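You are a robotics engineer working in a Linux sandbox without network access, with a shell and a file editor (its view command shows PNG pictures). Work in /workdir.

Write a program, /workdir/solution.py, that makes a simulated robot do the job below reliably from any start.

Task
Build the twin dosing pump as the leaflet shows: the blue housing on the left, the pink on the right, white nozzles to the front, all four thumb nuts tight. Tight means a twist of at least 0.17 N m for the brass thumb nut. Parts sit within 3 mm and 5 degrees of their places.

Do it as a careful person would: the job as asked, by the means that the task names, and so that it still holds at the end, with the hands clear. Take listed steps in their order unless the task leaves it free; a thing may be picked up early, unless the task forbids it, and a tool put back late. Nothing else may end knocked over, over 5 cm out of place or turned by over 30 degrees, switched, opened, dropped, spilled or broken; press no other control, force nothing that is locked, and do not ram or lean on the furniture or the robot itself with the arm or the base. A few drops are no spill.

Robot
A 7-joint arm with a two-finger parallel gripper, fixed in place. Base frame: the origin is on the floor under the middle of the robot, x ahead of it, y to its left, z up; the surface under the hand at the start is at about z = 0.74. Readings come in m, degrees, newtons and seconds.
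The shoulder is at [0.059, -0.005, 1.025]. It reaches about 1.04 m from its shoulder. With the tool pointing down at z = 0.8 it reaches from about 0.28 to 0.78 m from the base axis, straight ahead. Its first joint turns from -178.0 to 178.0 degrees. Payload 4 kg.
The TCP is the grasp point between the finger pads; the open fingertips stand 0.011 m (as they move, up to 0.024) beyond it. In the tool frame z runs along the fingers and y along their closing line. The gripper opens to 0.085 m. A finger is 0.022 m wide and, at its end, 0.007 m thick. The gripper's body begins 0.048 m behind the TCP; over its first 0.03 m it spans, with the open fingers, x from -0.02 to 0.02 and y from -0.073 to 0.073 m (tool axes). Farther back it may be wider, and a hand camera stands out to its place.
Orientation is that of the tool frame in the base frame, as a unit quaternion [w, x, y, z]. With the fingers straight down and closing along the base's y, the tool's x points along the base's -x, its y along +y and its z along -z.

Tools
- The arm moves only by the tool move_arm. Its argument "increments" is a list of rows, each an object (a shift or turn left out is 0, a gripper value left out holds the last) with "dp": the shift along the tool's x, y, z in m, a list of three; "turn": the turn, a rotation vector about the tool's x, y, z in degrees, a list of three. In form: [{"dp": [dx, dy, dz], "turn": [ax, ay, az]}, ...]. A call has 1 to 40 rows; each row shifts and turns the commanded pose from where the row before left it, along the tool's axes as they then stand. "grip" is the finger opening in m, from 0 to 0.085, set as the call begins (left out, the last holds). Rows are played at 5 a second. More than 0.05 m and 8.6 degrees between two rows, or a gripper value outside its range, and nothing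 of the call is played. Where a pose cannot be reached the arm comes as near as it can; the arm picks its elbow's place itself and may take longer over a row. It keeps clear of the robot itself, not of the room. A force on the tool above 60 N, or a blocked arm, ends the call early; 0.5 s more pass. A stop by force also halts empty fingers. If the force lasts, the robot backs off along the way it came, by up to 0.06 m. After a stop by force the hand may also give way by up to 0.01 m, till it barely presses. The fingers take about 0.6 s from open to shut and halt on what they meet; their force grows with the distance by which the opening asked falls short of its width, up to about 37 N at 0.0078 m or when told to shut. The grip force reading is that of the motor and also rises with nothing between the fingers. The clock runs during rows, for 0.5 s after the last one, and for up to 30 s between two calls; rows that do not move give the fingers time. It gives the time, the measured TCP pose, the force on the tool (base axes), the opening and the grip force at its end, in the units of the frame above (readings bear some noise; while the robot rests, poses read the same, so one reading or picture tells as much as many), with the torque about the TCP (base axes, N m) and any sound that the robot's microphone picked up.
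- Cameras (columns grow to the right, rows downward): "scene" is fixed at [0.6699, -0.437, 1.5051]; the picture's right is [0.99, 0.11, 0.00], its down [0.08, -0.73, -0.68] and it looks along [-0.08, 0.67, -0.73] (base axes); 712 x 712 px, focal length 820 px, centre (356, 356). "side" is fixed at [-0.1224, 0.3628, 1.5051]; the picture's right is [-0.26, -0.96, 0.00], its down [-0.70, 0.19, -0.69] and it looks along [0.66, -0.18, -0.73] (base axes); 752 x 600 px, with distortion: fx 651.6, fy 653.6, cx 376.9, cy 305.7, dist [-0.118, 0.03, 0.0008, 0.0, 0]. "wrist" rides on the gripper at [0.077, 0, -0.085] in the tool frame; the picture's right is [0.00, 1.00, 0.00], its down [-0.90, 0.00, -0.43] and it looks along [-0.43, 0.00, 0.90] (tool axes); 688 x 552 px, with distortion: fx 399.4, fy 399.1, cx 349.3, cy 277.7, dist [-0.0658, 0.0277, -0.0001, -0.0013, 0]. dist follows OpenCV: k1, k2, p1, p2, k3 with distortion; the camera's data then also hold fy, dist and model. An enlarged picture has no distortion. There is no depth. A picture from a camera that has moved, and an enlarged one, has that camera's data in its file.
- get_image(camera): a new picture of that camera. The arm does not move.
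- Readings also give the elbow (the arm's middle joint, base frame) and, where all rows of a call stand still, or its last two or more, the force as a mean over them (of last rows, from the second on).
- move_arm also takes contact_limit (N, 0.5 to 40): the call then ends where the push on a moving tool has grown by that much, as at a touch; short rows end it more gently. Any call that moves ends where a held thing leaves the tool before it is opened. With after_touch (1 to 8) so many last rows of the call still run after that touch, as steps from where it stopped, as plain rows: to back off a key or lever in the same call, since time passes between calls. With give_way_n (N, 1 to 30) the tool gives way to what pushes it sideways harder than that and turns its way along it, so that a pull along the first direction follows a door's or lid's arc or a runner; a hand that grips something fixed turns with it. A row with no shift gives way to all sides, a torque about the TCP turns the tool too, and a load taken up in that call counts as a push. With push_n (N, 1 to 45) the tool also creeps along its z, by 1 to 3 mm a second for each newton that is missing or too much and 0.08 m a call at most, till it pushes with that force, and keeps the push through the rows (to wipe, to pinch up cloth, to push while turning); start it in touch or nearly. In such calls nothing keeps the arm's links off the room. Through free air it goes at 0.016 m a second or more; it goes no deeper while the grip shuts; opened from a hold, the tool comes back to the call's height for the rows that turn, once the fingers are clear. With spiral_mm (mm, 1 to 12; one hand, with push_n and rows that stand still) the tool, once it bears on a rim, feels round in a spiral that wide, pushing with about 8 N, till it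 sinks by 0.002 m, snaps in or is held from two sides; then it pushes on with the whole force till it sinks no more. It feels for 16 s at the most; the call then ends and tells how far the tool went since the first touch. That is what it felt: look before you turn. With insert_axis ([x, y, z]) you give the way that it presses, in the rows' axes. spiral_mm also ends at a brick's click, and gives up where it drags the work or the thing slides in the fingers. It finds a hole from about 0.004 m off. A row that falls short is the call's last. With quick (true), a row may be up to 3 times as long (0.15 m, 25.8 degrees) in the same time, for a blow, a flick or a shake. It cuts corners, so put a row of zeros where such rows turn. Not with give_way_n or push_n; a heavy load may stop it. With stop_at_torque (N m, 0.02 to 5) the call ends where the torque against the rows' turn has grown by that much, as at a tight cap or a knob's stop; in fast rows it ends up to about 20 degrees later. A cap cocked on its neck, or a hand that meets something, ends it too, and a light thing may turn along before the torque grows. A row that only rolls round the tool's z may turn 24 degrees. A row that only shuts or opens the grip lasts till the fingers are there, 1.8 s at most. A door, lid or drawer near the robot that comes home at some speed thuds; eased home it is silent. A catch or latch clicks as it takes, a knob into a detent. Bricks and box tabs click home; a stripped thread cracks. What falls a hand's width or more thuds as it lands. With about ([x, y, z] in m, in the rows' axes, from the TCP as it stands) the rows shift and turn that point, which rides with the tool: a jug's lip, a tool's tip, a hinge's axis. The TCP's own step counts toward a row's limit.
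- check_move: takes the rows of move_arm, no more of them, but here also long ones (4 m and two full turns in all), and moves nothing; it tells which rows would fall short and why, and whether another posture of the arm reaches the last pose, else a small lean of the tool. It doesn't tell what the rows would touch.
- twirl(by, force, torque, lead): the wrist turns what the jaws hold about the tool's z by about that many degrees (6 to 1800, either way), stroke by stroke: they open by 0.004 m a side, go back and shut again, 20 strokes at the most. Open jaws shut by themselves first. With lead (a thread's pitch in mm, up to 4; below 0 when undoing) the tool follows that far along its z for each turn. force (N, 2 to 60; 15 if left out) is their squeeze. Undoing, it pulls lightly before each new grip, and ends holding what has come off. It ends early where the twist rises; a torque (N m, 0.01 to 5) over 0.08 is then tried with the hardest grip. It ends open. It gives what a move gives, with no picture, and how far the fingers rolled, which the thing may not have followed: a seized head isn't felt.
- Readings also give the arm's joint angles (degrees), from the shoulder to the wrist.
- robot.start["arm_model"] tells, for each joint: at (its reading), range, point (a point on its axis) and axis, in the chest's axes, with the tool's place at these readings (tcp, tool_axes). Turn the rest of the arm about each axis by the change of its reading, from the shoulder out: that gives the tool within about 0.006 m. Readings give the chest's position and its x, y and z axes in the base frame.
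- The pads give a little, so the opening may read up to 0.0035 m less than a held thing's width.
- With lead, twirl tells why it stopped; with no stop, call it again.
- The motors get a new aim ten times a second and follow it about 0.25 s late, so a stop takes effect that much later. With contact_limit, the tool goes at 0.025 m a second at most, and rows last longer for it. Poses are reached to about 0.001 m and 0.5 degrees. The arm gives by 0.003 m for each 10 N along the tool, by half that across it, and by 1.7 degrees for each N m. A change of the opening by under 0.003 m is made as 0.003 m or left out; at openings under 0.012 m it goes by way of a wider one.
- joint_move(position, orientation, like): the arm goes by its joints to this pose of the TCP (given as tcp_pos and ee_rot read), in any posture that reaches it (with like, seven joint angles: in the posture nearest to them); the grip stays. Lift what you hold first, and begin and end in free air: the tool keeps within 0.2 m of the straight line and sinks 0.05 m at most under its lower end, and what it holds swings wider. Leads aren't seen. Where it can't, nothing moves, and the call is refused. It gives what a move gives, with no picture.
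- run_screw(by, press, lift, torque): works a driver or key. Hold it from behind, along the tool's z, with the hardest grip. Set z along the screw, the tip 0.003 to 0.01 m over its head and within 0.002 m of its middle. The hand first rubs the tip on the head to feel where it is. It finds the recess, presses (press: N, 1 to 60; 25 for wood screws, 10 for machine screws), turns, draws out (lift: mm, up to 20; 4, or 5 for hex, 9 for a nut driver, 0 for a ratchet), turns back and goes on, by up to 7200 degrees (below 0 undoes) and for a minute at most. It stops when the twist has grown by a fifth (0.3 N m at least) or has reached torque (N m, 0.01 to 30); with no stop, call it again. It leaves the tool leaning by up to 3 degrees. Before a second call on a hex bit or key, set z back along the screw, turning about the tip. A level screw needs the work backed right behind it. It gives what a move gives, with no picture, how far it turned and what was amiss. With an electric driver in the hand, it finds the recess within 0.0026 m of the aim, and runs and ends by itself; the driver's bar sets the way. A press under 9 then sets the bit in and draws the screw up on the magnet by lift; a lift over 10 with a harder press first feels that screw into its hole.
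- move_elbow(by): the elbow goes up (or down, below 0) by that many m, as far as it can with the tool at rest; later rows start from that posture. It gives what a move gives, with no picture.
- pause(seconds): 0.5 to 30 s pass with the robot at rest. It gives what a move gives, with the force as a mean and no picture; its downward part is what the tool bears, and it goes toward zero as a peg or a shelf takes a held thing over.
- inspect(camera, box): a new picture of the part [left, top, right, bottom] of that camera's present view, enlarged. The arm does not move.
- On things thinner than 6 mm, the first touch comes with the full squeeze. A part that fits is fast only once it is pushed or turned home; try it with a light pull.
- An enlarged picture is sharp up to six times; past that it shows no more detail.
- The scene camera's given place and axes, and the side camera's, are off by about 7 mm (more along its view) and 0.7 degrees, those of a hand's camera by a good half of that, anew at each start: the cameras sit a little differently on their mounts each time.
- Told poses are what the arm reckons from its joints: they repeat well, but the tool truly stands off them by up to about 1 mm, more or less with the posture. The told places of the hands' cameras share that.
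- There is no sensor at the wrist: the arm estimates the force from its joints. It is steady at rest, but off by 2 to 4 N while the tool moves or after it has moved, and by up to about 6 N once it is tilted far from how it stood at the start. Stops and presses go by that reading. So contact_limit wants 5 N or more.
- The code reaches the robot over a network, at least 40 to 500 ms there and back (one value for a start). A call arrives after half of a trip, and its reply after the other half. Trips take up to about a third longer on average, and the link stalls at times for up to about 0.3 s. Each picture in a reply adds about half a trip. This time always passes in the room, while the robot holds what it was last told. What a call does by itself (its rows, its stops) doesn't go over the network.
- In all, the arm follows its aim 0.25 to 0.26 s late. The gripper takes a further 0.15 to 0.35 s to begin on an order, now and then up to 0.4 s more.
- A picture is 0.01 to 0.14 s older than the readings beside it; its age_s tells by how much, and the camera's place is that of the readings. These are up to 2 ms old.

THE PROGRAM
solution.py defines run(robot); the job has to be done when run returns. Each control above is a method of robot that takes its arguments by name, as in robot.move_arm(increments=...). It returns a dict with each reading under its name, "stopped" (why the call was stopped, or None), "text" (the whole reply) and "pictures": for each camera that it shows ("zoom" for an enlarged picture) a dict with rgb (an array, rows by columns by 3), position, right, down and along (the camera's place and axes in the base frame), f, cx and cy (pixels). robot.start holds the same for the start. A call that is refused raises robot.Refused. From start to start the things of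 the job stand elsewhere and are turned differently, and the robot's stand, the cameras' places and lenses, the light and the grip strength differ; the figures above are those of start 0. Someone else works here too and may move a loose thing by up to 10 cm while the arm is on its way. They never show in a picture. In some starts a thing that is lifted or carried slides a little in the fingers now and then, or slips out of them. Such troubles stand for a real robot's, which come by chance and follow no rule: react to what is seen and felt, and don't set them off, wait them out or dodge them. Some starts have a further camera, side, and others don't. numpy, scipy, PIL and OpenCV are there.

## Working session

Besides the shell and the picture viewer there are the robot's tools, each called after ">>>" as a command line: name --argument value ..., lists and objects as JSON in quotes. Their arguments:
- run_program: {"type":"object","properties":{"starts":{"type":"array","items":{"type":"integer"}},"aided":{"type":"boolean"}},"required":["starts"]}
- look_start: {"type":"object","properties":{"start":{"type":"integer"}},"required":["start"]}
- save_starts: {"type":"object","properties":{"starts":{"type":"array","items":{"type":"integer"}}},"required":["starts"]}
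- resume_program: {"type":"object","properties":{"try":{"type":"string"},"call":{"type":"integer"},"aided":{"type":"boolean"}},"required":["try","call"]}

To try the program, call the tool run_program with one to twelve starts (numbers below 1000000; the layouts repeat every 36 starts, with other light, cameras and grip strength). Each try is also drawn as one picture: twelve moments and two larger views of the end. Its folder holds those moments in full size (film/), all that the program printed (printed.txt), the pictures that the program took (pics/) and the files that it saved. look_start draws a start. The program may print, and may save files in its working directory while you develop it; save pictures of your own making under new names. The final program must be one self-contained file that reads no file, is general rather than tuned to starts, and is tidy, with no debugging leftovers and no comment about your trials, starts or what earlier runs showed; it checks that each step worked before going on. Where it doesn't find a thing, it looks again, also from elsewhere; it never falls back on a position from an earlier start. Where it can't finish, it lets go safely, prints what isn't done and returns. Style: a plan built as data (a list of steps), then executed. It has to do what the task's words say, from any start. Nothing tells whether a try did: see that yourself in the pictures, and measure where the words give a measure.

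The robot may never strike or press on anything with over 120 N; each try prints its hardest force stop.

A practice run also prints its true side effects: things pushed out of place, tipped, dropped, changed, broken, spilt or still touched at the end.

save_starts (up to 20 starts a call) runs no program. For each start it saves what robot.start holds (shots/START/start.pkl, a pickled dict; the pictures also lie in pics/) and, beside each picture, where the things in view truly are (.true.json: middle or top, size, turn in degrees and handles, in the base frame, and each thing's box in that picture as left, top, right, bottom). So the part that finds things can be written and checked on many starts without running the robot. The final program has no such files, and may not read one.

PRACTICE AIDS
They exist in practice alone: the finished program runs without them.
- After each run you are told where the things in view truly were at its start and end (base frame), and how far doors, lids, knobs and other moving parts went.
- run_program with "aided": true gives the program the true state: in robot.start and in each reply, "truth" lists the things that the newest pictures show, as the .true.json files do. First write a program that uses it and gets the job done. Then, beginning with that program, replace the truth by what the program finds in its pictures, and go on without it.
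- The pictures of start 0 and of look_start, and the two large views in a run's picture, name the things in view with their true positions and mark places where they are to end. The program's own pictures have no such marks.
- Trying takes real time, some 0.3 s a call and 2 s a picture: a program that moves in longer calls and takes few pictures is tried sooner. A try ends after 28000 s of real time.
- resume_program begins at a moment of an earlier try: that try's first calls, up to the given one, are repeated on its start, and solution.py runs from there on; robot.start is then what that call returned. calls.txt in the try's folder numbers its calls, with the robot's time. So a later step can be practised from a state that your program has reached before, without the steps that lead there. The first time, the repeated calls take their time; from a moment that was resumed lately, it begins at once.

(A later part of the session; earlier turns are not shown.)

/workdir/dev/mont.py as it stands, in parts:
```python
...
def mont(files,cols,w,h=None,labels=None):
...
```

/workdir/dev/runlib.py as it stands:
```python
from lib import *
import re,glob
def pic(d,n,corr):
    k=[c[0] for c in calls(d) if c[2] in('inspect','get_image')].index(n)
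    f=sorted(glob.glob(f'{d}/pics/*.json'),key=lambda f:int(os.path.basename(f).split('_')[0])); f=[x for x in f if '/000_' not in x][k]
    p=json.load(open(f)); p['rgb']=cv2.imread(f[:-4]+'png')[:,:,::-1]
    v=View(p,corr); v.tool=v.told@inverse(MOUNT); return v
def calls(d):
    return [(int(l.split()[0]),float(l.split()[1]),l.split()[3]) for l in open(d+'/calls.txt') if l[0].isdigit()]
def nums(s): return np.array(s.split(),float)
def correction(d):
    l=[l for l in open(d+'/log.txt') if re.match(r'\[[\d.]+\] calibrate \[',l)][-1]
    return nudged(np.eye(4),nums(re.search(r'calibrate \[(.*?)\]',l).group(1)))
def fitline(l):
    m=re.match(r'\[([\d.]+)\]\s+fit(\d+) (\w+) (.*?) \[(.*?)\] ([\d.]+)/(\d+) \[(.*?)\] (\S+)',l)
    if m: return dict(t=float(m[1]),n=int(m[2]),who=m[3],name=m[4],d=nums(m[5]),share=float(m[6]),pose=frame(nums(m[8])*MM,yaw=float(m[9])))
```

>>> run_program --starts '[201,204,207,210,213,216,219,222,225,228,231,234]'

```text
start 201: the program ran to its end; ended at 1775 s after 809 calls; force stops 0; side effects: none; picture: runs/033_start201/film.png
truly, at the start (base frame, m): pump drive middle [0.455, -0.273, 0.796], turned 14.0 degrees; rotor middle [0.415, -0.12, 0.759], turned -90.0 degrees; roller middle [0.49, 0.018, 0.752], turned 149.0 degrees; roller middle [0.358, 0.021, 0.748], turned 159.0 degrees; roller middle [0.392, 0.054, 0.752], turned -124.0 degrees; roller middle [0.512, 0.069, 0.752], turned -118.0 degrees; roller cage middle [0.5, -0.12, 0.751], turned -90.0 degrees; blue pump housing middle [0.583, -0.095, 0.775], turned -90.0 degrees; rotor middle [0.415, -0.52, 0.759], turned -90.0 degrees; roller middle [0.477, -0.677, 0.752], turned -120.0 degrees; roller middle [0.311, -0.683, 0.748], turned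 -126.0 degrees; roller middle [0.476, -0.57, 0.752], turned -67.0 degrees; roller middle [0.338, -0.579, 0.748], turned 163.0 degrees; roller cage middle [0.5, -0.52, 0.751], turned -90.0 degrees; pink pump housing middle [0.583, -0.545, 0.775], turned -90.0 degrees; brass thumb nut middle [0.525, 0.0, 0.75], turned -90.0 degrees
truly, at the end (base frame, m): pump drive middle [0.455, -0.274, 0.796], turned 14.0 degrees; rotor middle [0.401, -0.288, 0.812], turned -165.0 degrees; roller middle [0.405, -0.305, 0.813], turned 170.0 degrees; roller middle [0.396, -0.271, 0.813], turned 53.0 degrees; roller middle [0.493, -0.265, 0.813], turned 160.0 degrees; roller middle [0.527, -0.256, 0.813], turned 76.0 degrees; roller cage middle [0.401, -0.288, 0.828], turned -75.0 degrees; blue pump housing middle [0.402, -0.292, 0.824], turned 14.0 degrees; rotor middle [0.51, -0.26, 0.812], turned 15.0 degrees; roller middle [0.505, -0.242, 0.813], turned -38.0 degrees; roller middle [0.515, -0.277, 0.813], turned 144.0 degrees; roller middle [0.418, -0.283, 0.813], turned -87.0 degrees; roller middle [0.384, -0.293, 0.813], turned 129.0 degrees; roller cage middle [0.51, -0.26, 0.828], turned 15.0 degrees; pink pump housing middle [0.511, -0.264, 0.824], turned 14.0 degrees; brass thumb nut middle [0.421, -0.253, 0.848], turned -24.0 degrees

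start 204: the program ran to its end; ended at 1811 s after 778 calls; force stops 0; side effects: none; picture: runs/033_start204/film.png
truly, at the start (base frame, m): pump drive middle [0.472, -0.147, 0.796], turned 175.0 degrees; rotor middle [0.415, 0.03, 0.759], turned -90.0 degrees; roller middle [0.321, 0.138, 0.748], turned -141.0 degrees; roller middle [0.48, 0.198, 0.752], turned -120.0 degrees; roller middle [0.329, 0.068, 0.748], turned 173.0 degrees; roller middle [0.517, 0.208, 0.752], turned -154.0 degrees; roller cage middle [0.5, 0.03, 0.751], turned -90.0 degrees; blue pump housing middle [0.583, 0.055, 0.775], turned -90.0 degrees; rotor middle [0.415, -0.37, 0.759], turned -90.0 degrees; roller middle [0.354, -0.51, 0.748], turned -27.0 degrees; roller middle [0.357, -0.459, 0.748], turned 117.0 degrees; roller middle [0.39, -0.524, 0.752], turned 87.0 degrees; roller middle [0.446, -0.529, 0.752], turned 5.0 degrees; roller cage middle [0.5, -0.37, 0.751], turned -90.0 degrees; pink pump housing middle [0.583, -0.395, 0.775], turned -90.0 degrees; brass thumb nut middle [0.525, 0.131, 0.75], turned -63.0 degrees
truly, at the end (base frame, m): pump drive middle [0.472, -0.147, 0.796], turned 175.0 degrees; rotor middle [0.528, -0.152, 0.812], turned -95.0 degrees; roller middle [0.399, -0.14, 0.813], turned 92.0 degrees; roller middle [0.546, -0.153, 0.813], turned 106.0 degrees; roller middle [0.51, -0.15, 0.813], turned 65.0 degrees; roller middle [0.529, -0.134, 0.813], turned 137.0 degrees; roller cage middle [0.528, -0.152, 0.828], turned -95.0 degrees; blue pump housing middle [0.528, -0.148, 0.824], turned 174.0 degrees; rotor middle [0.416, -0.141, 0.812], turned -5.0 degrees; roller middle [0.434, -0.143, 0.813], turned 122.0 degrees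; roller middle [0.527, -0.17, 0.813], turned -134.0 degrees; roller middle [0.415, -0.159, 0.813], turned 124.0 degrees; roller middle [0.418, -0.123, 0.813], turned 83.0 degrees; roller cage middle [0.416, -0.142, 0.828], turned -95.0 degrees; pink pump housing middle [0.417, -0.137, 0.824], turned 174.0 degrees; brass thumb nut middle [0.559, -0.126, 0.848], turned -70.0 degrees

start 207: the program ran to its end; ended at 1731 s after 766 calls; force stops 0; side effects: none; picture: runs/033_start207/film.png
truly, at the start (base frame, m): pump drive middle [0.384, -0.234, 0.796], turned 31.0 degrees; rotor middle [0.365, -0.02, 0.759], turned -90.0 degrees; roller middle [0.301, 0.075, 0.748], turned 13.0 degrees; roller middle [0.416, 0.168, 0.752], turned 20.0 degrees; roller middle [0.543, 0.17, 0.752], turned 177.0 degrees; roller middle [0.279, 0.202, 0.748], turned -102.0 degrees; roller cage middle [0.45, -0.02, 0.751], turned -90.0 degrees; blue pump housing middle [0.533, 0.005, 0.775], turned -90.0 degrees; rotor middle [0.365, -0.42, 0.759], turned -90.0 degrees; roller middle [0.26, -0.544, 0.748], turned 176.0 degrees; roller middle [0.33, -0.578, 0.752], turned -21.0 degrees; roller middle [0.407, -0.585, 0.752], turned -11.0 degrees; roller middle [0.249, -0.491, 0.748], turned 63.0 degrees; roller cage middle [0.45, -0.42, 0.751], turned -90.0 degrees; pink pump housing middle [0.533, -0.445, 0.775], turned -90.0 degrees; brass thumb nut middle [0.462, 0.075, 0.75], turned -56.0 degrees
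truly, at the end (base frame, m): pump drive middle [0.384, -0.234, 0.796], turned 31.0 degrees; rotor middle [0.432, -0.205, 0.812], turned -148.0 degrees; roller middle [0.327, -0.248, 0.813], turned 44.0 degrees; roller middle [0.448, -0.196, 0.813], turned -129.0 degrees; roller middle [0.422, -0.19, 0.813], turned 75.0 degrees; roller middle [0.441, -0.22, 0.813], turned 117.0 degrees; roller cage middle [0.432, -0.205, 0.828], turned -148.0 degrees; blue pump housing middle [0.338, -0.266, 0.824], turned 31.0 degrees; rotor middle [0.336, -0.263, 0.812], turned -149.0 degrees; roller middle [0.321, -0.273, 0.813], turned -166.0 degrees; roller middle [0.417, -0.214, 0.813], turned -99.0 degrees; roller middle [0.345, -0.278, 0.813], turned -15.0 degrees; roller middle [0.352, -0.254, 0.813], turned 92.0 degrees; roller cage middle [0.336, -0.263, 0.828], turned -59.0 degrees; pink pump housing middle [0.435, -0.209, 0.824], turned 30.0 degrees; brass thumb nut middle [0.346, -0.224, 0.848], turned -14.0 degrees

start 210: the program ran to its end; ended at 1686 s after 786 calls; force stops 0; side effects: none; picture: runs/033_start210/film.png
truly, at the start (base frame, m): pump drive middle [0.38, -0.304, 0.796], turned -157.0 degrees; rotor middle [0.365, -0.12, 0.759], turned -90.0 degrees; roller middle [0.276, -0.084, 0.748], turned -124.0 degrees; roller middle [0.459, -0.046, 0.752], turned -46.0 degrees; roller middle [0.411, 0.099, 0.748], turned 69.0 degrees; roller middle [0.378, -0.034, 0.752], turned -179.0 degrees; roller cage middle [0.45, -0.12, 0.751], turned -90.0 degrees; blue pump housing middle [0.533, -0.095, 0.775], turned -90.0 degrees; rotor middle [0.345, -0.512, 0.759], turned -89.0 degrees; roller middle [0.327, -0.657, 0.752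], turned 136.0 degrees; roller middle [0.426, -0.593, 0.752], turned -116.0 degrees; roller middle [0.359, -0.619, 0.752], turned 74.0 degrees; roller middle [0.263, -0.644, 0.748], turned 170.0 degrees; roller cage middle [0.43, -0.511, 0.751], turned -89.0 degrees; pink pump housing middle [0.514, -0.534, 0.775], turned -89.0 degrees; brass thumb nut middle [0.458, 0.005, 0.75], turned 150.0 degrees
truly, at the end (base frame, m): pump drive middle [0.38, -0.304, 0.796], turned -158.0 degrees; rotor middle [0.432, -0.283, 0.812], turned -158.0 degrees; roller middle [0.322, -0.309, 0.813], turned -72.0 degrees; roller middle [0.415, -0.29, 0.813], turned -106.0 degrees; roller middle [0.335, -0.343, 0.813], turned -69.0 degrees; roller middle [0.449, -0.276, 0.813], turned 113.0 degrees; roller cage middle [0.432, -0.282, 0.828], turned -68.0 degrees; blue pump housing middle [0.43, -0.279, 0.824], turned -158.0 degrees; rotor middle [0.328, -0.326, 0.812], turned -158.0 degrees; roller middle [0.344, -0.32, 0.813], turned 99.0 degrees; roller middle [0.438, -0.299, 0.813], turned -158.0 degrees; roller middle [0.425, -0.266, 0.813], turned 161.0 degrees; roller middle [0.312, -0.332, 0.813], turned 179.0 degrees; roller cage middle [0.328, -0.326, 0.828], turned -68.0 degrees; pink pump housing middle [0.326, -0.321, 0.824], turned -158.0 degrees; brass thumb nut middle [0.447, -0.246, 0.848], turned 141.0 degrees

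start 213: the program ran to its end; ended at 1902 s after 798 calls; force stops 0; side effects: none; picture: runs/033_start213/film.png
truly, at the start (base frame, m): pump drive middle [0.608, 0.315, 0.796], turned 77.0 degrees; rotor middle [0.414, 0.385, 0.759], turned -45.0 degrees; roller middle [0.39, 0.641, 0.752], turned 4.0 degrees; roller middle [0.331, 0.354, 0.748], turned -55.0 degrees; roller middle [0.367, 0.462, 0.752], turned 14.0 degrees; roller middle [0.315, 0.547, 0.752], turned 22.0 degrees; roller cage middle [0.474, 0.445, 0.751], turned -45.0 degrees; blue pump housing middle [0.515, 0.522, 0.775], turned -45.0 degrees; rotor middle [0.692, 0.118, 0.759], turned -49.0 degrees; roller middle [0.809, 0.125, 0.752], turned 79.0 degrees; roller middle [0.687, -0.031, 0.748], turned -176.0 degrees; roller middle [0.81, -0.021, 0.752], turned 31.0 degrees; roller middle [0.643, -0.006, 0.748], turned -133.0 degrees; roller cage middle [0.755, 0.174, 0.751], turned -49.0 degrees; pink pump housing middle [0.834, 0.21, 0.775], turned -49.0 degrees; brass thumb nut middle [0.424, 0.538, 0.75], turned 158.0 degrees
truly, at the end (base frame, m): pump drive middle [0.608, 0.315, 0.796], turned 77.0 degrees; rotor middle [0.621, 0.37, 0.812], turned -14.0 degrees; roller middle [0.604, 0.374, 0.813], turned -83.0 degrees; roller middle [0.578, 0.264, 0.813], turned -63.0 degrees; roller middle [0.626, 0.387, 0.813], turned -59.0 degrees; roller middle [0.617, 0.352, 0.813], turned -127.0 degrees; roller cage middle [0.622, 0.37, 0.828], turned -104.0 degrees; blue pump housing middle [0.6, 0.26, 0.824], turned 77.0 degrees; rotor middle [0.596, 0.26, 0.812], turned -103.0 degrees; roller middle [0.6, 0.278, 0.813], turned 58.0 degrees; roller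 middle [0.614, 0.256, 0.813], turned 101.0 degrees; roller middle [0.639, 0.365, 0.813], turned 89.0 degrees; roller middle [0.592, 0.243, 0.813], turned -148.0 degrees; roller cage middle [0.597, 0.261, 0.828], turned -13.0 degrees; pink pump housing middle [0.626, 0.368, 0.824], turned 77.0 degrees; brass thumb nut middle [0.642, 0.335, 0.848], turned 170.0 degrees

start 216: the program ran to its end; ended at 1619 s after 743 calls; force stops 0; side effects: none; picture: runs/033_start216/film.png
truly, at the start (base frame, m): pump drive middle [0.572, 0.247, 0.796], turned -135.0 degrees; rotor middle [0.414, 0.315, 0.759], turned -45.0 degrees; roller middle [0.277, 0.316, 0.748], turned 174.0 degrees; roller middle [0.27, 0.44, 0.752], turned -44.0 degrees; roller middle [0.45, 0.413, 0.752], turned -30.0 degrees; roller middle [0.33, 0.546, 0.748], turned -117.0 degrees; roller cage middle [0.474, 0.375, 0.751], turned -45.0 degrees; blue pump housing middle [0.515, 0.451, 0.775], turned -45.0 degrees; rotor middle [0.701, 0.023, 0.759], turned -41.0 degrees; roller middle [0.851, 0.064, 0.752], turned 50.0 degrees; roller middle [0.839, 0.002, 0.752], turned 137.0 degrees; roller middle [0.663, -0.066, 0.748], turned 108.0 degrees; roller middle [0.748, -0.011, 0.752], turned 23.0 degrees; roller cage middle [0.757, 0.087, 0.751], turned -41.0 degrees; pink pump housing middle [0.831, 0.134, 0.775], turned -41.0 degrees; brass thumb nut middle [0.407, 0.477, 0.75], turned -45.0 degrees
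truly, at the end (base frame, m): pump drive middle [0.572, 0.247, 0.796], turned -135.0 degrees; rotor middle [0.611, 0.287, 0.812], turned -48.0 degrees; roller middle [0.599, 0.3, 0.813], turned 127.0 degrees; roller middle [0.545, 0.22, 0.813], turned 136.0 degrees; roller middle [0.598, 0.275, 0.813], turned -117.0 degrees; roller middle [0.52, 0.22, 0.813], turned 127.0 degrees; roller cage middle [0.612, 0.286, 0.828], turned -48.0 degrees; blue pump housing middle [0.608, 0.29, 0.824], turned -135.0 degrees; rotor middle [0.533, 0.207, 0.812], turned 45.0 degrees; roller middle [0.625, 0.299, 0.813], turned -173.0 degrees; roller middle [0.545, 0.195, 0.813], turned 145.0 degrees; roller middle [0.52, 0.195, 0.813], turned 68.0 degrees; roller middle [0.624, 0.273, 0.813], turned 68.0 degrees; roller cage middle [0.533, 0.208, 0.828], turned -45.0 degrees; pink pump housing middle [0.529, 0.21, 0.824], turned -135.0 degrees; brass thumb nut middle [0.612, 0.246, 0.848], turned 4.0 degrees

start 219: the program ran to its end; ended at 1654 s after 711 calls; force stops 0; side effects: none; picture: runs/033_start219/film.png
truly, at the start (base frame, m): pump drive middle [0.441, 0.28, 0.796], turned 126.0 degrees; rotor middle [0.308, 0.421, 0.759], turned -45.0 degrees; roller middle [0.278, 0.61, 0.752], turned 30.0 degrees; roller middle [0.295, 0.474, 0.752], turned -76.0 degrees; roller middle [0.198, 0.396, 0.748], turned 40.0 degrees; roller middle [0.163, 0.435, 0.748], turned 101.0 degrees; roller cage middle [0.368, 0.481, 0.751], turned -45.0 degrees; blue pump housing middle [0.409, 0.557, 0.775], turned -45.0 degrees; rotor middle [0.594, 0.161, 0.759], turned -50.0 degrees; roller middle [0.656, 0.133, 0.752], turned -151.0 degrees; roller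 middle [0.599, 0.008, 0.748], turned -129.0 degrees; roller middle [0.655, 0.077, 0.752], turned -142.0 degrees; roller middle [0.719, 0.056, 0.752], turned -169.0 degrees; roller cage middle [0.66, 0.215, 0.751], turned -50.0 degrees; pink pump housing middle [0.74, 0.248, 0.775], turned -50.0 degrees; brass thumb nut middle [0.301, 0.583, 0.75], turned -45.0 degrees
truly, at the end (base frame, m): pump drive middle [0.442, 0.28, 0.796], turned 126.0 degrees; rotor middle [0.408, 0.325, 0.812], turned -53.0 degrees; roller middle [0.422, 0.336, 0.813], turned -64.0 degrees; roller middle [0.397, 0.34, 0.813], turned -101.0 degrees; roller middle [0.419, 0.311, 0.813], turned 3.0 degrees; roller middle [0.394, 0.315, 0.813], turned 99.0 degrees; roller cage middle [0.408, 0.326, 0.828], turned -53.0 degrees; blue pump housing middle [0.478, 0.238, 0.824], turned 126.0 degrees; rotor middle [0.475, 0.235, 0.812], turned -55.0 degrees; roller middle [0.465, 0.25, 0.813], turned -126.0 degrees; roller middle [0.461, 0.225, 0.813], turned -115.0 degrees; roller middle [0.486, 0.22, 0.813], turned -111.0 degrees; roller middle [0.49, 0.245, 0.813], turned -69.0 degrees; roller cage middle [0.476, 0.235, 0.828], turned -56.0 degrees; pink pump housing middle [0.412, 0.329, 0.824], turned 126.0 degrees; brass thumb nut middle [0.435, 0.241, 0.848], turned 2.0 degrees

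start 222: the program ran to its end; ended at 1713 s after 771 calls; force stops 0; side effects: none; picture: runs/033_start222/film.png
truly, at the start (base frame, m): pump drive middle [0.501, 0.222, 0.796], turned -160.0 degrees; rotor middle [0.333, 0.376, 0.759], turned -44.0 degrees; roller middle [0.409, 0.577, 0.752], turned 120.0 degrees; roller middle [0.337, 0.46, 0.752], turned -134.0 degrees; roller middle [0.215, 0.519, 0.752], turned -99.0 degrees; roller middle [0.361, 0.617, 0.752], turned 67.0 degrees; roller cage middle [0.392, 0.437, 0.751], turned -44.0 degrees; blue pump housing middle [0.431, 0.515, 0.775], turned -44.0 degrees; rotor middle [0.626, 0.102, 0.759], turned -45.0 degrees; roller middle [0.759, -0.021, 0.752], turned 121.0 degrees; roller middle [0.782, 0.054, 0.752], turned -62.0 degrees; roller middle [0.606, 0.005, 0.748], turned -115.0 degrees; roller middle [0.827, 0.061, 0.752], turned -92.0 degrees; roller cage middle [0.686, 0.162, 0.751], turned -45.0 degrees; pink pump housing middle [0.762, 0.204, 0.775], turned -45.0 degrees; brass thumb nut middle [0.322, 0.538, 0.75], turned -44.0 degrees
truly, at the end (base frame, m): pump drive middle [0.501, 0.221, 0.796], turned -160.0 degrees; rotor middle [0.448, 0.203, 0.812], turned -71.0 degrees; roller middle [0.571, 0.247, 0.813], turned 92.0 degrees; roller middle [0.454, 0.186, 0.813], turned -168.0 degrees; roller middle [0.443, 0.22, 0.813], turned 55.0 degrees; roller cage middle [0.449, 0.203, 0.828], turned -71.0 degrees; blue pump housing middle [0.552, 0.245, 0.824], turned -160.0 degrees; rotor middle [0.554, 0.241, 0.812], turned 20.0 degrees; roller middle [0.466, 0.209, 0.813], turned -128.0 degrees; roller middle [0.548, 0.257, 0.813], turned -26.0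 degrees; roller middle [0.537, 0.235, 0.813], turned -5.0 degrees; roller middle [0.56, 0.224, 0.813], turned -93.0 degrees; roller cage middle [0.554, 0.241, 0.828], turned -71.0 degrees; pink pump housing middle [0.446, 0.207, 0.824], turned -160.0 degrees; brass thumb nut middle [0.465, 0.239, 0.848], turned -44.0 degrees; brass thumb nut middle [0.431, 0.166, 0.848], turned -161.0 degrees

start 225: the program ran to its end; ended at 1829 s after 845 calls; force stops 0; side effects: none; picture: runs/033_start225/film.png
truly, at the start (base frame, m): pump drive middle [0.439, -0.273, 0.796], turned -115.0 degrees; rotor middle [0.423, -0.068, 0.759], turned -89.0 degrees; roller middle [0.389, 0.1, 0.752], turned 106.0 degrees; roller middle [0.431, 0.113, 0.752], turned -30.0 degrees; roller middle [0.579, 0.102, 0.752], turned -56.0 degrees; roller middle [0.329, 0.061, 0.748], turned -128.0 degrees; roller cage middle [0.508, -0.067, 0.751], turned -89.0 degrees; blue pump housing middle [0.591, -0.041, 0.775], turned -89.0 degrees; rotor middle [0.415, -0.47, 0.759], turned -90.0 degrees; roller middle [0.298, -0.593, 0.748], turned -42.0 degrees; roller middle [0.34, -0.612, 0.748], turned -3.0 degrees; roller middle [0.516, -0.631, 0.752], turned -45.0 degrees; roller middle [0.422, -0.626, 0.752], turned -118.0 degrees; roller cage middle [0.5, -0.47, 0.751], turned -90.0 degrees; pink pump housing middle [0.583, -0.495, 0.775], turned -90.0 degrees; brass thumb nut middle [0.531, 0.053, 0.75], turned -89.0 degrees
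truly, at the end (base frame, m): pump drive middle [0.439, -0.273, 0.796], turned -115.0 degrees; rotor middle [0.462, -0.222, 0.812], turned -116.0 degrees; roller middle [0.47, -0.207, 0.813], turned 63.0 degrees; roller middle [0.478, -0.23, 0.813], turned -38.0 degrees; roller middle [0.446, -0.214, 0.813], turned -164.0 degrees; roller middle [0.455, -0.239, 0.813], turned -167.0 degrees; roller cage middle [0.462, -0.223, 0.828], turned -116.0 degrees; blue pump housing middle [0.457, -0.22, 0.824], turned -115.0 degrees; rotor middle [0.415, -0.324, 0.812], turned -115.0 degrees; roller middle [0.408, -0.34, 0.813], turned 5.0 degrees; roller middle [0.423, -0.307, 0.813], turned -1.0 degrees; roller middle [0.398, -0.317, 0.813], turned -31.0 degrees; roller middle [0.431, -0.331, 0.813], turned -169.0 degrees; roller cage middle [0.415, -0.324, 0.828], turned -115.0 degrees; pink pump housing middle [0.411, -0.322, 0.824], turned -115.0 degrees; brass thumb nut middle [0.448, -0.184, 0.848], turned -96.0 degrees

start 228: the program ran to its end; ended at 1669 s after 761 calls; force stops 0; side effects: none; picture: runs/033_start228/film.png
truly, at the start (base frame, m): pump drive middle [0.443, -0.189, 0.796], turned -17.0 degrees; rotor middle [0.411, 0.036, 0.759], turned -92.0 degrees; roller middle [0.491, 0.091, 0.752], turned -85.0 degrees; roller middle [0.559, 0.186, 0.752], turned -112.0 degrees; roller middle [0.477, 0.19, 0.752], turned -23.0 degrees; roller middle [0.557, 0.228, 0.752], turned 84.0 degrees; roller cage middle [0.496, 0.032, 0.751], turned -92.0 degrees; blue pump housing middle [0.58, 0.054, 0.775], turned -92.0 degrees; rotor middle [0.414, -0.361, 0.759], turned -87.0 degrees; roller middle [0.365, -0.539, 0.748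], turned 69.0 degrees; roller middle [0.441, -0.409, 0.752], turned 152.0 degrees; roller middle [0.317, -0.402, 0.748], turned 75.0 degrees; roller middle [0.39, -0.415, 0.752], turned 146.0 degrees; roller cage middle [0.499, -0.356, 0.751], turned -87.0 degrees; pink pump housing middle [0.583, -0.377, 0.775], turned -87.0 degrees; brass thumb nut middle [0.525, 0.151, 0.75], turned -92.0 degrees
truly, at the end (base frame, m): pump drive middle [0.443, -0.189, 0.796], turned -17.0 degrees; rotor middle [0.496, -0.205, 0.812], turned -108.0 degrees; roller middle [0.384, -0.189, 0.813], turned -154.0 degrees; roller middle [0.501, -0.188, 0.813], turned -151.0 degrees; roller middle [0.479, -0.2, 0.813], turned -160.0 degrees; roller middle [0.49, -0.222, 0.813], turned 91.0 degrees; roller cage middle [0.496, -0.205, 0.828], turned -108.0 degrees; blue pump housing middle [0.388, -0.177, 0.824], turned -17.0 degrees; rotor middle [0.389, -0.172, 0.812], turned -19.0 degrees; roller middle [0.513, -0.21, 0.813], turned -158.0 degrees; roller middle [0.407, -0.178, 0.813], turned 88.0 degrees; roller middle [0.373, -0.166, 0.813], turned 28.0 degrees; roller middle [0.396, -0.156, 0.813], turned 127.0 degrees; roller cage middle [0.39, -0.173, 0.828], turned -109.0 degrees; pink pump housing middle [0.495, -0.21, 0.824], turned -17.0 degrees; brass thumb nut middle [0.425, -0.154, 0.848], turned -40.0 degrees

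start 231: the program ran to its end; ended at 1611 s after 753 calls; force stops 0; side effects: none; picture: runs/033_start231/film.png
truly, at the start (base frame, m): pump drive middle [0.452, 0.26, 0.796], turned 21.0 degrees; rotor middle [0.272, 0.385, 0.759], turned -45.0 degrees; roller middle [0.163, 0.554, 0.752], turned 42.0 degrees; roller middle [0.16, 0.369, 0.748], turned -11.0 degrees; roller middle [0.135, 0.525, 0.752], turned 80.0 degrees; roller middle [0.19, 0.539, 0.752], turned -33.0 degrees; roller cage middle [0.332, 0.445, 0.751], turned -45.0 degrees; blue pump housing middle [0.374, 0.522, 0.775], turned -45.0 degrees; rotor middle [0.56, 0.106, 0.759], turned -44.0 degrees; roller middle [0.534, -0.029, 0.748], turned -22.0 degrees; roller middle [0.668, 0.005, 0.752], turned -72.0 degrees; roller middle [0.714, 0.004, 0.752], turned -110.0 degrees; roller middle [0.573, -0.046, 0.748], turned -118.0 degrees; roller cage middle [0.619, 0.167, 0.751], turned -44.0 degrees; pink pump housing middle [0.694, 0.21, 0.775], turned -44.0 degrees; brass thumb nut middle [0.265, 0.548, 0.75], turned -45.0 degrees
truly, at the end (base frame, m): pump drive middle [0.452, 0.26, 0.796], turned 21.0 degrees; rotor middle [0.4, 0.24, 0.812], turned -71.0 degrees; roller middle [0.499, 0.296, 0.813], turned -146.0 degrees; roller middle [0.418, 0.246, 0.813], turned 24.0 degrees; roller middle [0.512, 0.262, 0.813], turned 4.0 degrees; roller middle [0.394, 0.257, 0.813], turned -95.0 degrees; roller cage middle [0.401, 0.24, 0.828], turned -71.0 degrees; blue pump housing middle [0.402, 0.236, 0.824], turned 20.0 degrees; rotor middle [0.505, 0.28, 0.812], turned 21.0 degrees; roller middle [0.384, 0.234, 0.813], turned -91.0 degrees; roller middle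 [0.522, 0.286, 0.813], turned 41.0 degrees; roller middle [0.489, 0.273, 0.813], turned 13.0 degrees; roller middle [0.406, 0.223, 0.813], turned -95.0 degrees; roller cage middle [0.505, 0.279, 0.828], turned -69.0 degrees; pink pump housing middle [0.506, 0.275, 0.824], turned 21.0 degrees; brass thumb nut middle [0.416, 0.277, 0.848], turned 6.0 degrees

start 234: the program ran to its end; ended at 1743 s after 738 calls; force stops 0; side effects: none; picture: runs/033_start234/film.png
truly, at the start (base frame, m): pump drive middle [0.408, -0.132, 0.796], turned 166.0 degrees; rotor middle [0.365, 0.08, 0.759], turned -90.0 degrees; roller middle [0.55, 0.257, 0.752], turned -157.0 degrees; roller middle [0.448, 0.19, 0.752], turned -96.0 degrees; roller middle [0.4, 0.322, 0.748], turned 91.0 degrees; roller middle [0.378, 0.161, 0.752], turned 74.0 degrees; roller cage middle [0.45, 0.08, 0.751], turned -90.0 degrees; blue pump housing middle [0.533, 0.105, 0.775], turned -90.0 degrees; rotor middle [0.365, -0.32, 0.759], turned -90.0 degrees; roller middle [0.449, -0.371, 0.752], turned -76.0 degrees; roller middle [0.397, -0.428, 0.752], turned 17.0 degrees; roller middle [0.354, -0.418, 0.752], turned -38.0 degrees; roller middle [0.255, -0.498, 0.748], turned -132.0 degrees; roller cage middle [0.45, -0.32, 0.751], turned -90.0 degrees; pink pump housing middle [0.533, -0.345, 0.775], turned -90.0 degrees; brass thumb nut middle [0.496, 0.213, 0.75], turned 21.0 degrees
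truly, at the end (base frame, m): pump drive middle [0.408, -0.132, 0.796], turned 166.0 degrees; rotor middle [0.354, -0.119, 0.812], turned -104.0 degrees; roller middle [0.35, -0.136, 0.813], turned 154.0 degrees; roller middle [0.337, -0.115, 0.813], turned 133.0 degrees; roller middle [0.358, -0.101, 0.813], turned 18.0 degrees; roller middle [0.467, -0.128, 0.813], turned 105.0 degrees; roller cage middle [0.353, -0.119, 0.828], turned -104.0 degrees; blue pump housing middle [0.464, -0.14, 0.824], turned 166.0 degrees; rotor middle [0.463, -0.145, 0.812], turned -14.0 degrees; roller middle [0.446, -0.141, 0.813], turned -132.0 degrees; roller middle [0.481, -0.15, 0.813], turned -38.0 degrees; roller middle [0.459, -0.163, 0.813], turned -10.0 degrees; roller middle [0.371, -0.123, 0.813], turned -165.0 degrees; roller cage middle [0.463, -0.146, 0.828], turned -104.0 degrees; pink pump housing middle [0.355, -0.114, 0.824], turned 166.0 degrees; brass thumb nut middle [0.388, -0.098, 0.848], turned 1.0 degrees
```

```bash
cd /workdir; md5sum solution.py; d=runs/033_start222; ls $d; head -c 600 $d/printed.txt; head -5 $d/calls.txt | cut -c1-250; grep twirl $d/calls.txt | tail -8 | cut -c1-260; for d in runs/033_start*; do echo "$d printed=$(wc -c < $d/printed.txt) twirls=$(grep -c twirl $d/calls.txt) left=$(grep -c 'left the tool' $d/calls.txt) spiral=$(grep -c spiral $d/calls.txt)"; done; ls $d/film
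```

```text
62f1eb589cef622bd07d9f6d48deee5b  solution.py
calls.txt
film
film.png
pics
printed.txt
solution.py
1 0.1 s get_image
2 4.6 s move_arm
3 4.7 s get_image
4 6.8 s move_arm
5 6.9 s get_image
701 1418.2 s twirl
706 1445.5 s twirl
711 1466.6 s twirl
741 1511.1 s twirl
746 1582.6 s twirl
751 1654.1 s twirl
756 1680.9 s twirl
761 1701.5 s twirl
runs/033_start201 printed=0 twirls=20 left=0 spiral=0
runs/033_start204 printed=0 twirls=20 left=0 spiral=0
runs/033_start207 printed=0 twirls=20 left=0 spiral=0
runs/033_start210 printed=0 twirls=22 left=0 spiral=0
runs/033_start213 printed=0 twirls=22 left=0 spiral=0
runs/033_start216 printed=0 twirls=20 left=0 spiral=0
runs/033_start219 printed=0 twirls=20 left=0 spiral=0
runs/033_start222 printed=0 twirls=20 left=0 spiral=0
runs/033_start225 printed=0 twirls=20 left=0 spiral=0
runs/033_start228 printed=0 twirls=22 left=0 spiral=0
runs/033_start231 printed=0 twirls=20 left=0 spiral=0
runs/033_start234 printed=0 twirls=22 left=0 spiral=0
00_0s.png
01_52s.png
02_92s.png
03_154s.png
04_245s.png
05_383s.png
06_531s.png
07_727s.png
08_989s.png
09_1241s.png
10_1454s.png
11_1743s.png
```

View /workdir/runs/033_start222/film.png

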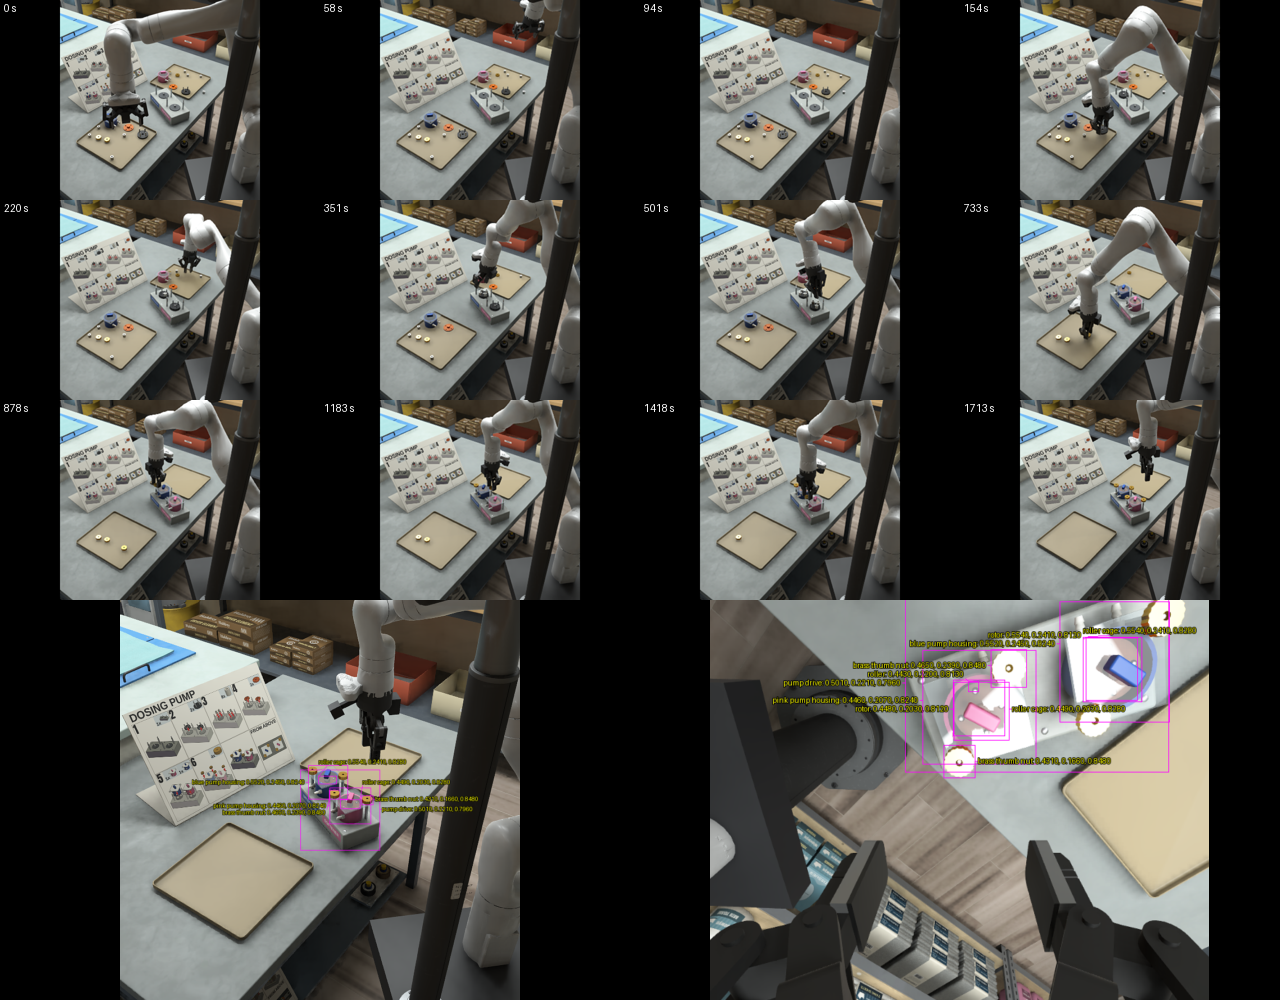

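```bash
cd /workdir/dev; python3 - <<'E'
from runlib import *
from collections import Counter
D=sorted(glob.glob('/workdir/runs/033_start*'))
ims=[cv2.imread(d+'/film.png')[600:1000] for d in D]
cv2.imwrite('m1.png',mont([np.hstack([i[:,120:520],i[:,710:1210]]) for i in ims],3,660,294,[d[-3:] for d in D]))
for d in D:
    C=calls(d); c=Counter(x[2] for x in C)
    tw=[round(b[1]-a[1]) for a,b in zip(C,C[1:]) if b[2]=='twirl']
    print(d[-3:],dict(c),tw)
for d in sorted(glob.glob('/workdir/runs/032_start*')):
    print(d[-3:],dict(Counter(x[2] for x in calls(d))))
E
```

```text
201 {'move_arm': 425, 'joint_move': 1, 'get_image': 61, 'inspect': 229, 'check_move': 73, 'twirl': 20} [9, 63, 64, 19, 15, 8, 63, 63, 21, 12, 8, 64, 63, 19, 14, 8, 63, 64, 19, 13]
204 {'get_image': 55, 'inspect': 204, 'move_arm': 378, 'check_move': 121, 'twirl': 20} [9, 63, 63, 20, 12, 9, 63, 63, 22, 12, 9, 63, 63, 20, 13, 9, 63, 63, 19, 12]
207 {'get_image': 61, 'move_arm': 388, 'inspect': 212, 'check_move': 85, 'twirl': 20} [9, 63, 63, 19, 13, 9, 63, 63, 21, 13, 9, 63, 63, 20, 12, 8, 64, 63, 21, 13]
210 {'get_image': 58, 'inspect': 226, 'move_arm': 404, 'check_move': 76, 'twirl': 22} [9, 63, 63, 19, 12, 8, 63, 63, 20, 24, 12, 24, 8, 63, 63, 20, 12, 8, 63, 64, 20, 12]
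213 {'get_image': 58, 'inspect': 204, 'move_arm': 413, 'check_move': 101, 'twirl': 22} [9, 63, 63, 20, 12, 9, 63, 63, 22, 9, 12, 15, 9, 63, 63, 19, 13, 9, 63, 63, 20, 13]
216 {'get_image': 57, 'move_arm': 393, 'inspect': 199, 'check_move': 74, 'twirl': 20} [8, 63, 63, 19, 12, 8, 62, 62, 19, 12, 8, 63, 63, 19, 12, 8, 63, 62, 21, 13]
219 {'get_image': 57, 'inspect': 202, 'move_arm': 386, 'check_move': 46, 'twirl': 20} [9, 63, 64, 19, 12, 8, 63, 64, 29, 12, 8, 63, 63, 19, 12, 8, 64, 64, 21, 13]
222 {'get_image': 61, 'move_arm': 401, 'inspect': 207, 'check_move': 82, 'twirl': 20} [8, 63, 64, 19, 13, 8, 62, 63, 21, 13, 8, 63, 63, 19, 13, 8, 64, 63, 19, 13]
225 {'get_image': 61, 'inspect': 239, 'move_arm': 425, 'check_move': 100, 'twirl': 20} [8, 64, 63, 19, 13, 8, 63, 63, 20, 12, 8, 64, 63, 20, 12, 8, 63, 63, 21, 12]
228 {'get_image': 55, 'inspect': 204, 'move_arm': 384, 'check_move': 96, 'twirl': 22} [8, 63, 63, 19, 14, 8, 63, 64, 21, 9, 12, 12, 8, 62, 64, 19, 13, 8, 63, 62, 21, 13]
231 {'get_image': 55, 'inspect': 198, 'move_arm': 378, 'check_move': 102, 'twirl': 20} [8, 65, 64, 19, 12, 8, 63, 64, 20, 12, 8, 63, 63, 19, 13, 9, 63, 63, 20, 13]
234 {'get_image': 57, 'move_arm': 379, 'inspect': 213, 'check_move': 67, 'twirl': 22} [8, 63, 64, 18, 15, 8, 63, 63, 20, 8, 13, 13, 8, 63, 63, 20, 13, 8, 63, 63, 20, 12]
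111 {'get_image': 56, 'inspect': 198, 'move_arm': 385, 'check_move': 49, 'twirl': 20}
113 {'move_arm': 379, 'joint_move': 1, 'get_image': 55, 'inspect': 204, 'check_move': 87, 'twirl': 20}
121 {'get_image': 55, 'inspect': 201, 'move_arm': 378, 'check_move': 73, 'twirl': 20}
133 {'get_image': 56, 'inspect': 207, 'move_arm': 392, 'check_move': 96, 'twirl': 20}
136 {'get_image': 55, 'move_arm': 366, 'inspect': 200, 'check_move': 88, 'twirl': 20}
137 {'get_image': 56, 'inspect': 204, 'move_arm': 392, 'check_move': 95, 'twirl': 20}
138 {'get_image': 56, 'inspect': 222, 'move_arm': 398, 'check_move': 86, 'twirl': 22}
139 {'get_image': 55, 'inspect': 205, 'move_arm': 379, 'check_move': 90, 'twirl': 20}
140 {'get_image': 58, 'inspect': 211, 'move_arm': 397, 'check_move': 81, 'twirl': 24}
141 {'get_image': 61, 'inspect': 209, 'move_arm': 426, 'check_move': 109, 'twirl': 20}
142 {'get_image': 57, 'move_arm': 393, 'inspect': 209, 'check_move': 81, 'twirl': 20}
143 {'get_image': 58, 'inspect': 202, 'move_arm': 398, 'check_move': 84, 'twirl': 20}
```

View /workdir/dev/m1.png

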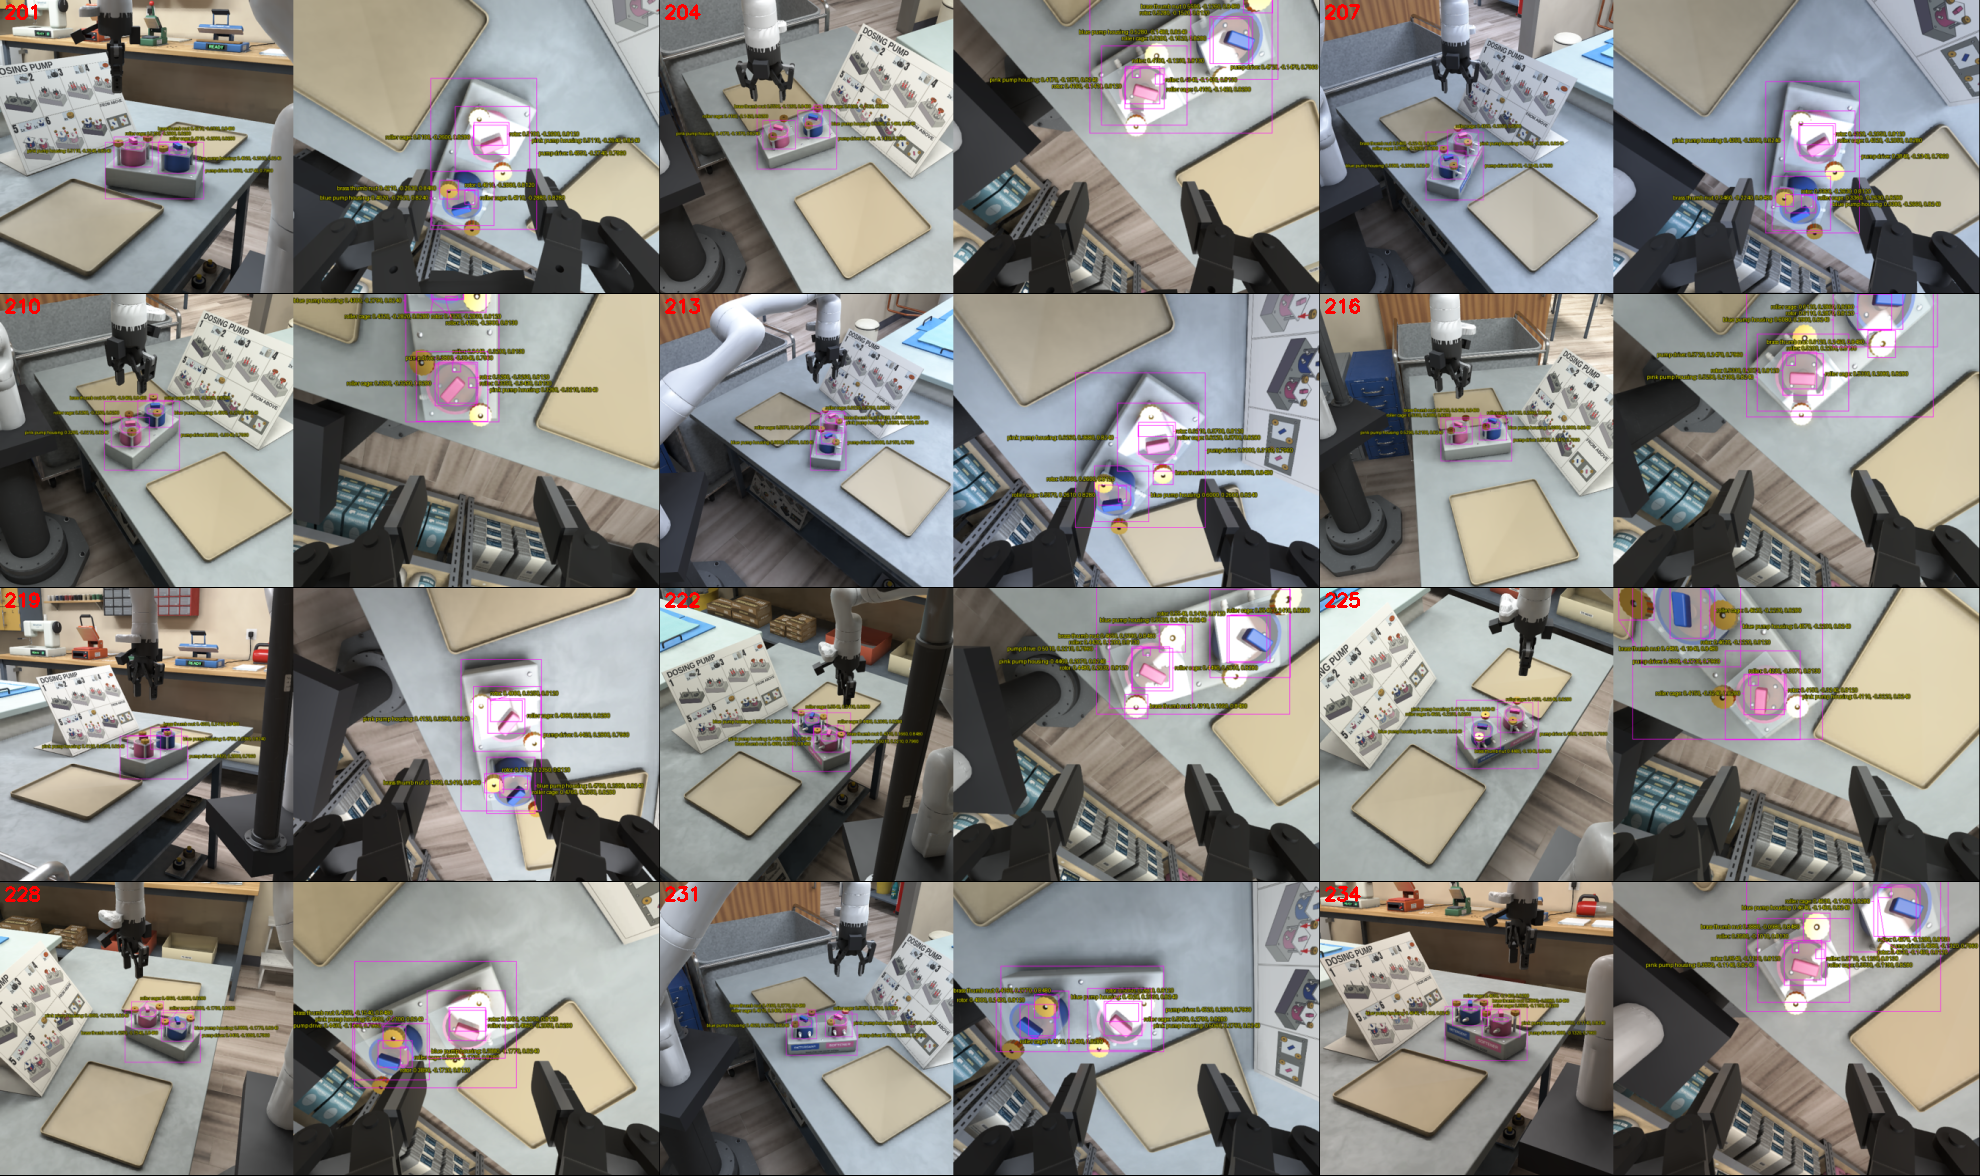

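```bash
cd /workdir/dev; python3 - <<'E'
from runlib import *
D=sorted(glob.glob('/workdir/runs/033_start*'))
for d in D:
    C=calls(d); G=[i for i,c in enumerate(C) if c[2]=='get_image']
    row=[]
    for i in G:
        n=0
        while i+n+1<len(C) and C[i+n+1][2]=='inspect': n+=1
        if C[i][1]>85: row.append(f'{C[i][1]:.0f}:{n}')
    print(d[-3:],' '.join(row))
E
```

```text
201 89:1 98:1 117:1 132:1 152:1 168:1 186:1 204:1 223:1 244:1 267:1 292:1 320:1 337:1 358:1 375:1 393:1 416:1 440:1 466:1 489:1 500:1 525:1 542:1 560:1 574:1 597:9 654:2 658:1 676:1 692:1 711:1 730:1 749:1 768:1 801:1 820:1 1038:1 1056:1 1272:1 1291:1 1507:1 1542:1 1560:1
204 86:2 91:4 97:2 101:1 111:1 133:1 152:1 174:1 192:2 214:1 235:1 258:1 290:1 325:1 358:1 393:1 411:1 433:1 461:2 491:1 526:1 562:1 593:1 628:1 645:1 666:1 684:1 705:1 722:1 744:1 766:1 787:1 808:1 829:1 1049:1 1071:1 1292:1 1313:1 1536:1 1572:1 1593:1
207 87:8 92:4 97:3 102:2 107:1 111:1 119:1 140:1 157:1 177:1 195:1 214:1 232:3 253:1 276:1 301:1 327:1 358:2 387:1 408:2 431:1 450:1 470:1 497:1 525:1 547:1 573:1 589:1 609:1 625:1 644:1 660:1 681:1 704:1 724:1 744:1 765:1 983:1 1003:1 1222:1 1254:1 1274:1 1492:1 1512:1
210 101:1 115:1 134:1 149:1 166:1 182:2 200:1 220:1 249:1 276:1 299:1 325:1 340:1 358:1 374:1 392:1 419:1 447:1 461:6 475:1 501:1 515:1 532:1 545:1 563:1 577:1 593:1 611:1 628:1 647:1 664:1 879:1 909:1 927:1 1194:1 1212:1 1426:1 1456:1 1474:1
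213 86:5 92:2 102:1 123:1 142:1 164:1 184:1 207:1 226:3 248:1 274:1 302:1 328:2 359:1 379:1 400:1 420:1 445:1 478:1 511:1 535:1 563:1 584:1 608:1 626:1 648:1 667:1 690:1 712:1 734:1 757:1 798:1 836:1 857:1 1079:1 1103:8 1137:1 1158:1 1414:1 1436:1 1659:1 1680:1
216 87:1 106:1 120:1 138:1 152:1 170:1 188:2 209:1 233:1 258:1 279:1 304:1 319:1 337:1 356:1 377:1 399:1 422:1 451:1 484:1 498:1 514:1 528:2 546:1 560:1 578:1 596:1 613:1 633:1 650:1 861:1 879:1 1091:1 1123:1 1140:1 1354:1 1388:1 1405:1
219 92:1 110:1 126:1 145:1 161:1 179:1 196:1 214:1 236:2 262:1 287:1 316:1 331:1 349:1 365:1 383:1 408:1 435:1 460:1 489:1 504:1 522:1 536:1 554:1 569:1 582:3 587:1 611:1 629:1 650:1 671:1 690:1 905:1 924:1 1147:1 1166:1 1380:1 1412:1 1431:1
222 89:5 94:3 102:1 122:1 138:1 157:1 173:1 193:1 212:1 230:1 250:1 273:2 297:1 316:1 339:1 362:2 392:1 410:1 430:1 460:1 491:1 518:1 548:1 564:1 582:1 596:1 615:1 630:1 649:1 667:1 687:1 707:1 744:1 776:1 794:1 1009:1 1028:1 1245:1 1264:1 1478:1 1498:1
225 86:3 91:2 101:1 120:1 135:1 155:1 172:1 191:1 210:1 229:1 257:1 290:1 318:1 350:1 366:1 385:1 402:2 422:1 449:1 479:1 501:1 521:3 537:1 569:1 585:1 603:1 618:1 640:11 708:4 712:1 732:1 748:1 765:1 783:1 802:1 821:1 840:1 1057:1 1090:1 1108:1 1324:1 1356:1 1375:1 1592:1 1612:1
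228 87:1 106:1 122:1 141:1 156:1 174:1 191:1 209:1 234:1 260:1 283:1 310:1 334:1 359:1 378:1 399:1 426:1 453:1 482:1 514:1 530:1 548:1 562:1 581:1 596:1 614:1 632:1 650:1 669:1 688:1 905:1 924:1 1171:1 1202:1 1221:1 1436:1 1455:1
231 86:1 104:1 119:1 138:1 152:1 170:1 187:2 205:1 233:1 259:1 281:2 307:1 322:1 341:1 359:1 378:1 406:1 442:1 470:1 499:1 513:1 531:1 545:1 562:1 576:1 594:1 612:1 629:1 647:1 665:1 882:1 900:1 1115:1 1147:1 1165:1 1377:1 1395:1
234 88:3 92:3 100:1 121:1 138:1 158:1 174:1 193:1 212:1 232:1 258:1 285:1 309:1 336:1 352:1 373:1 392:2 413:1 444:1 478:1 504:1 528:5 543:1 574:1 590:1 610:1 625:1 644:1 660:1 680:1 701:1 721:1 758:1 778:1 1002:1 1021:1 1270:1 1290:1 1508:1 1528:1
```

```bash
cd /workdir/dev; python3 - <<'E'
from runlib import *
def shots(s,t0,t1,kinds=('get_image',)):
    d=f'/workdir/runs/033_start{s}'
    return [(f'{s} {c[1]:.0f}s',pic(d,c[0],np.eye(4)).rgb[:,:,::-1].copy()) for c in calls(d) if c[2] in kinds and t0<=c[1]<=t1]
S=shots(201,573,660)+shots(201,488,502)+shots(225,617,714)+shots(225,520,539)
for s,t0,t1 in ((213,1102,1105),(210,460,463),(234,527,529),(219,581,584)): S+=shots(s,t0,t1)
cv2.imwrite('m1.png',mont([x[1] for x in S],4,440,353,[x[0] for x in S])); print(len(S))
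E
```

```text
16
```

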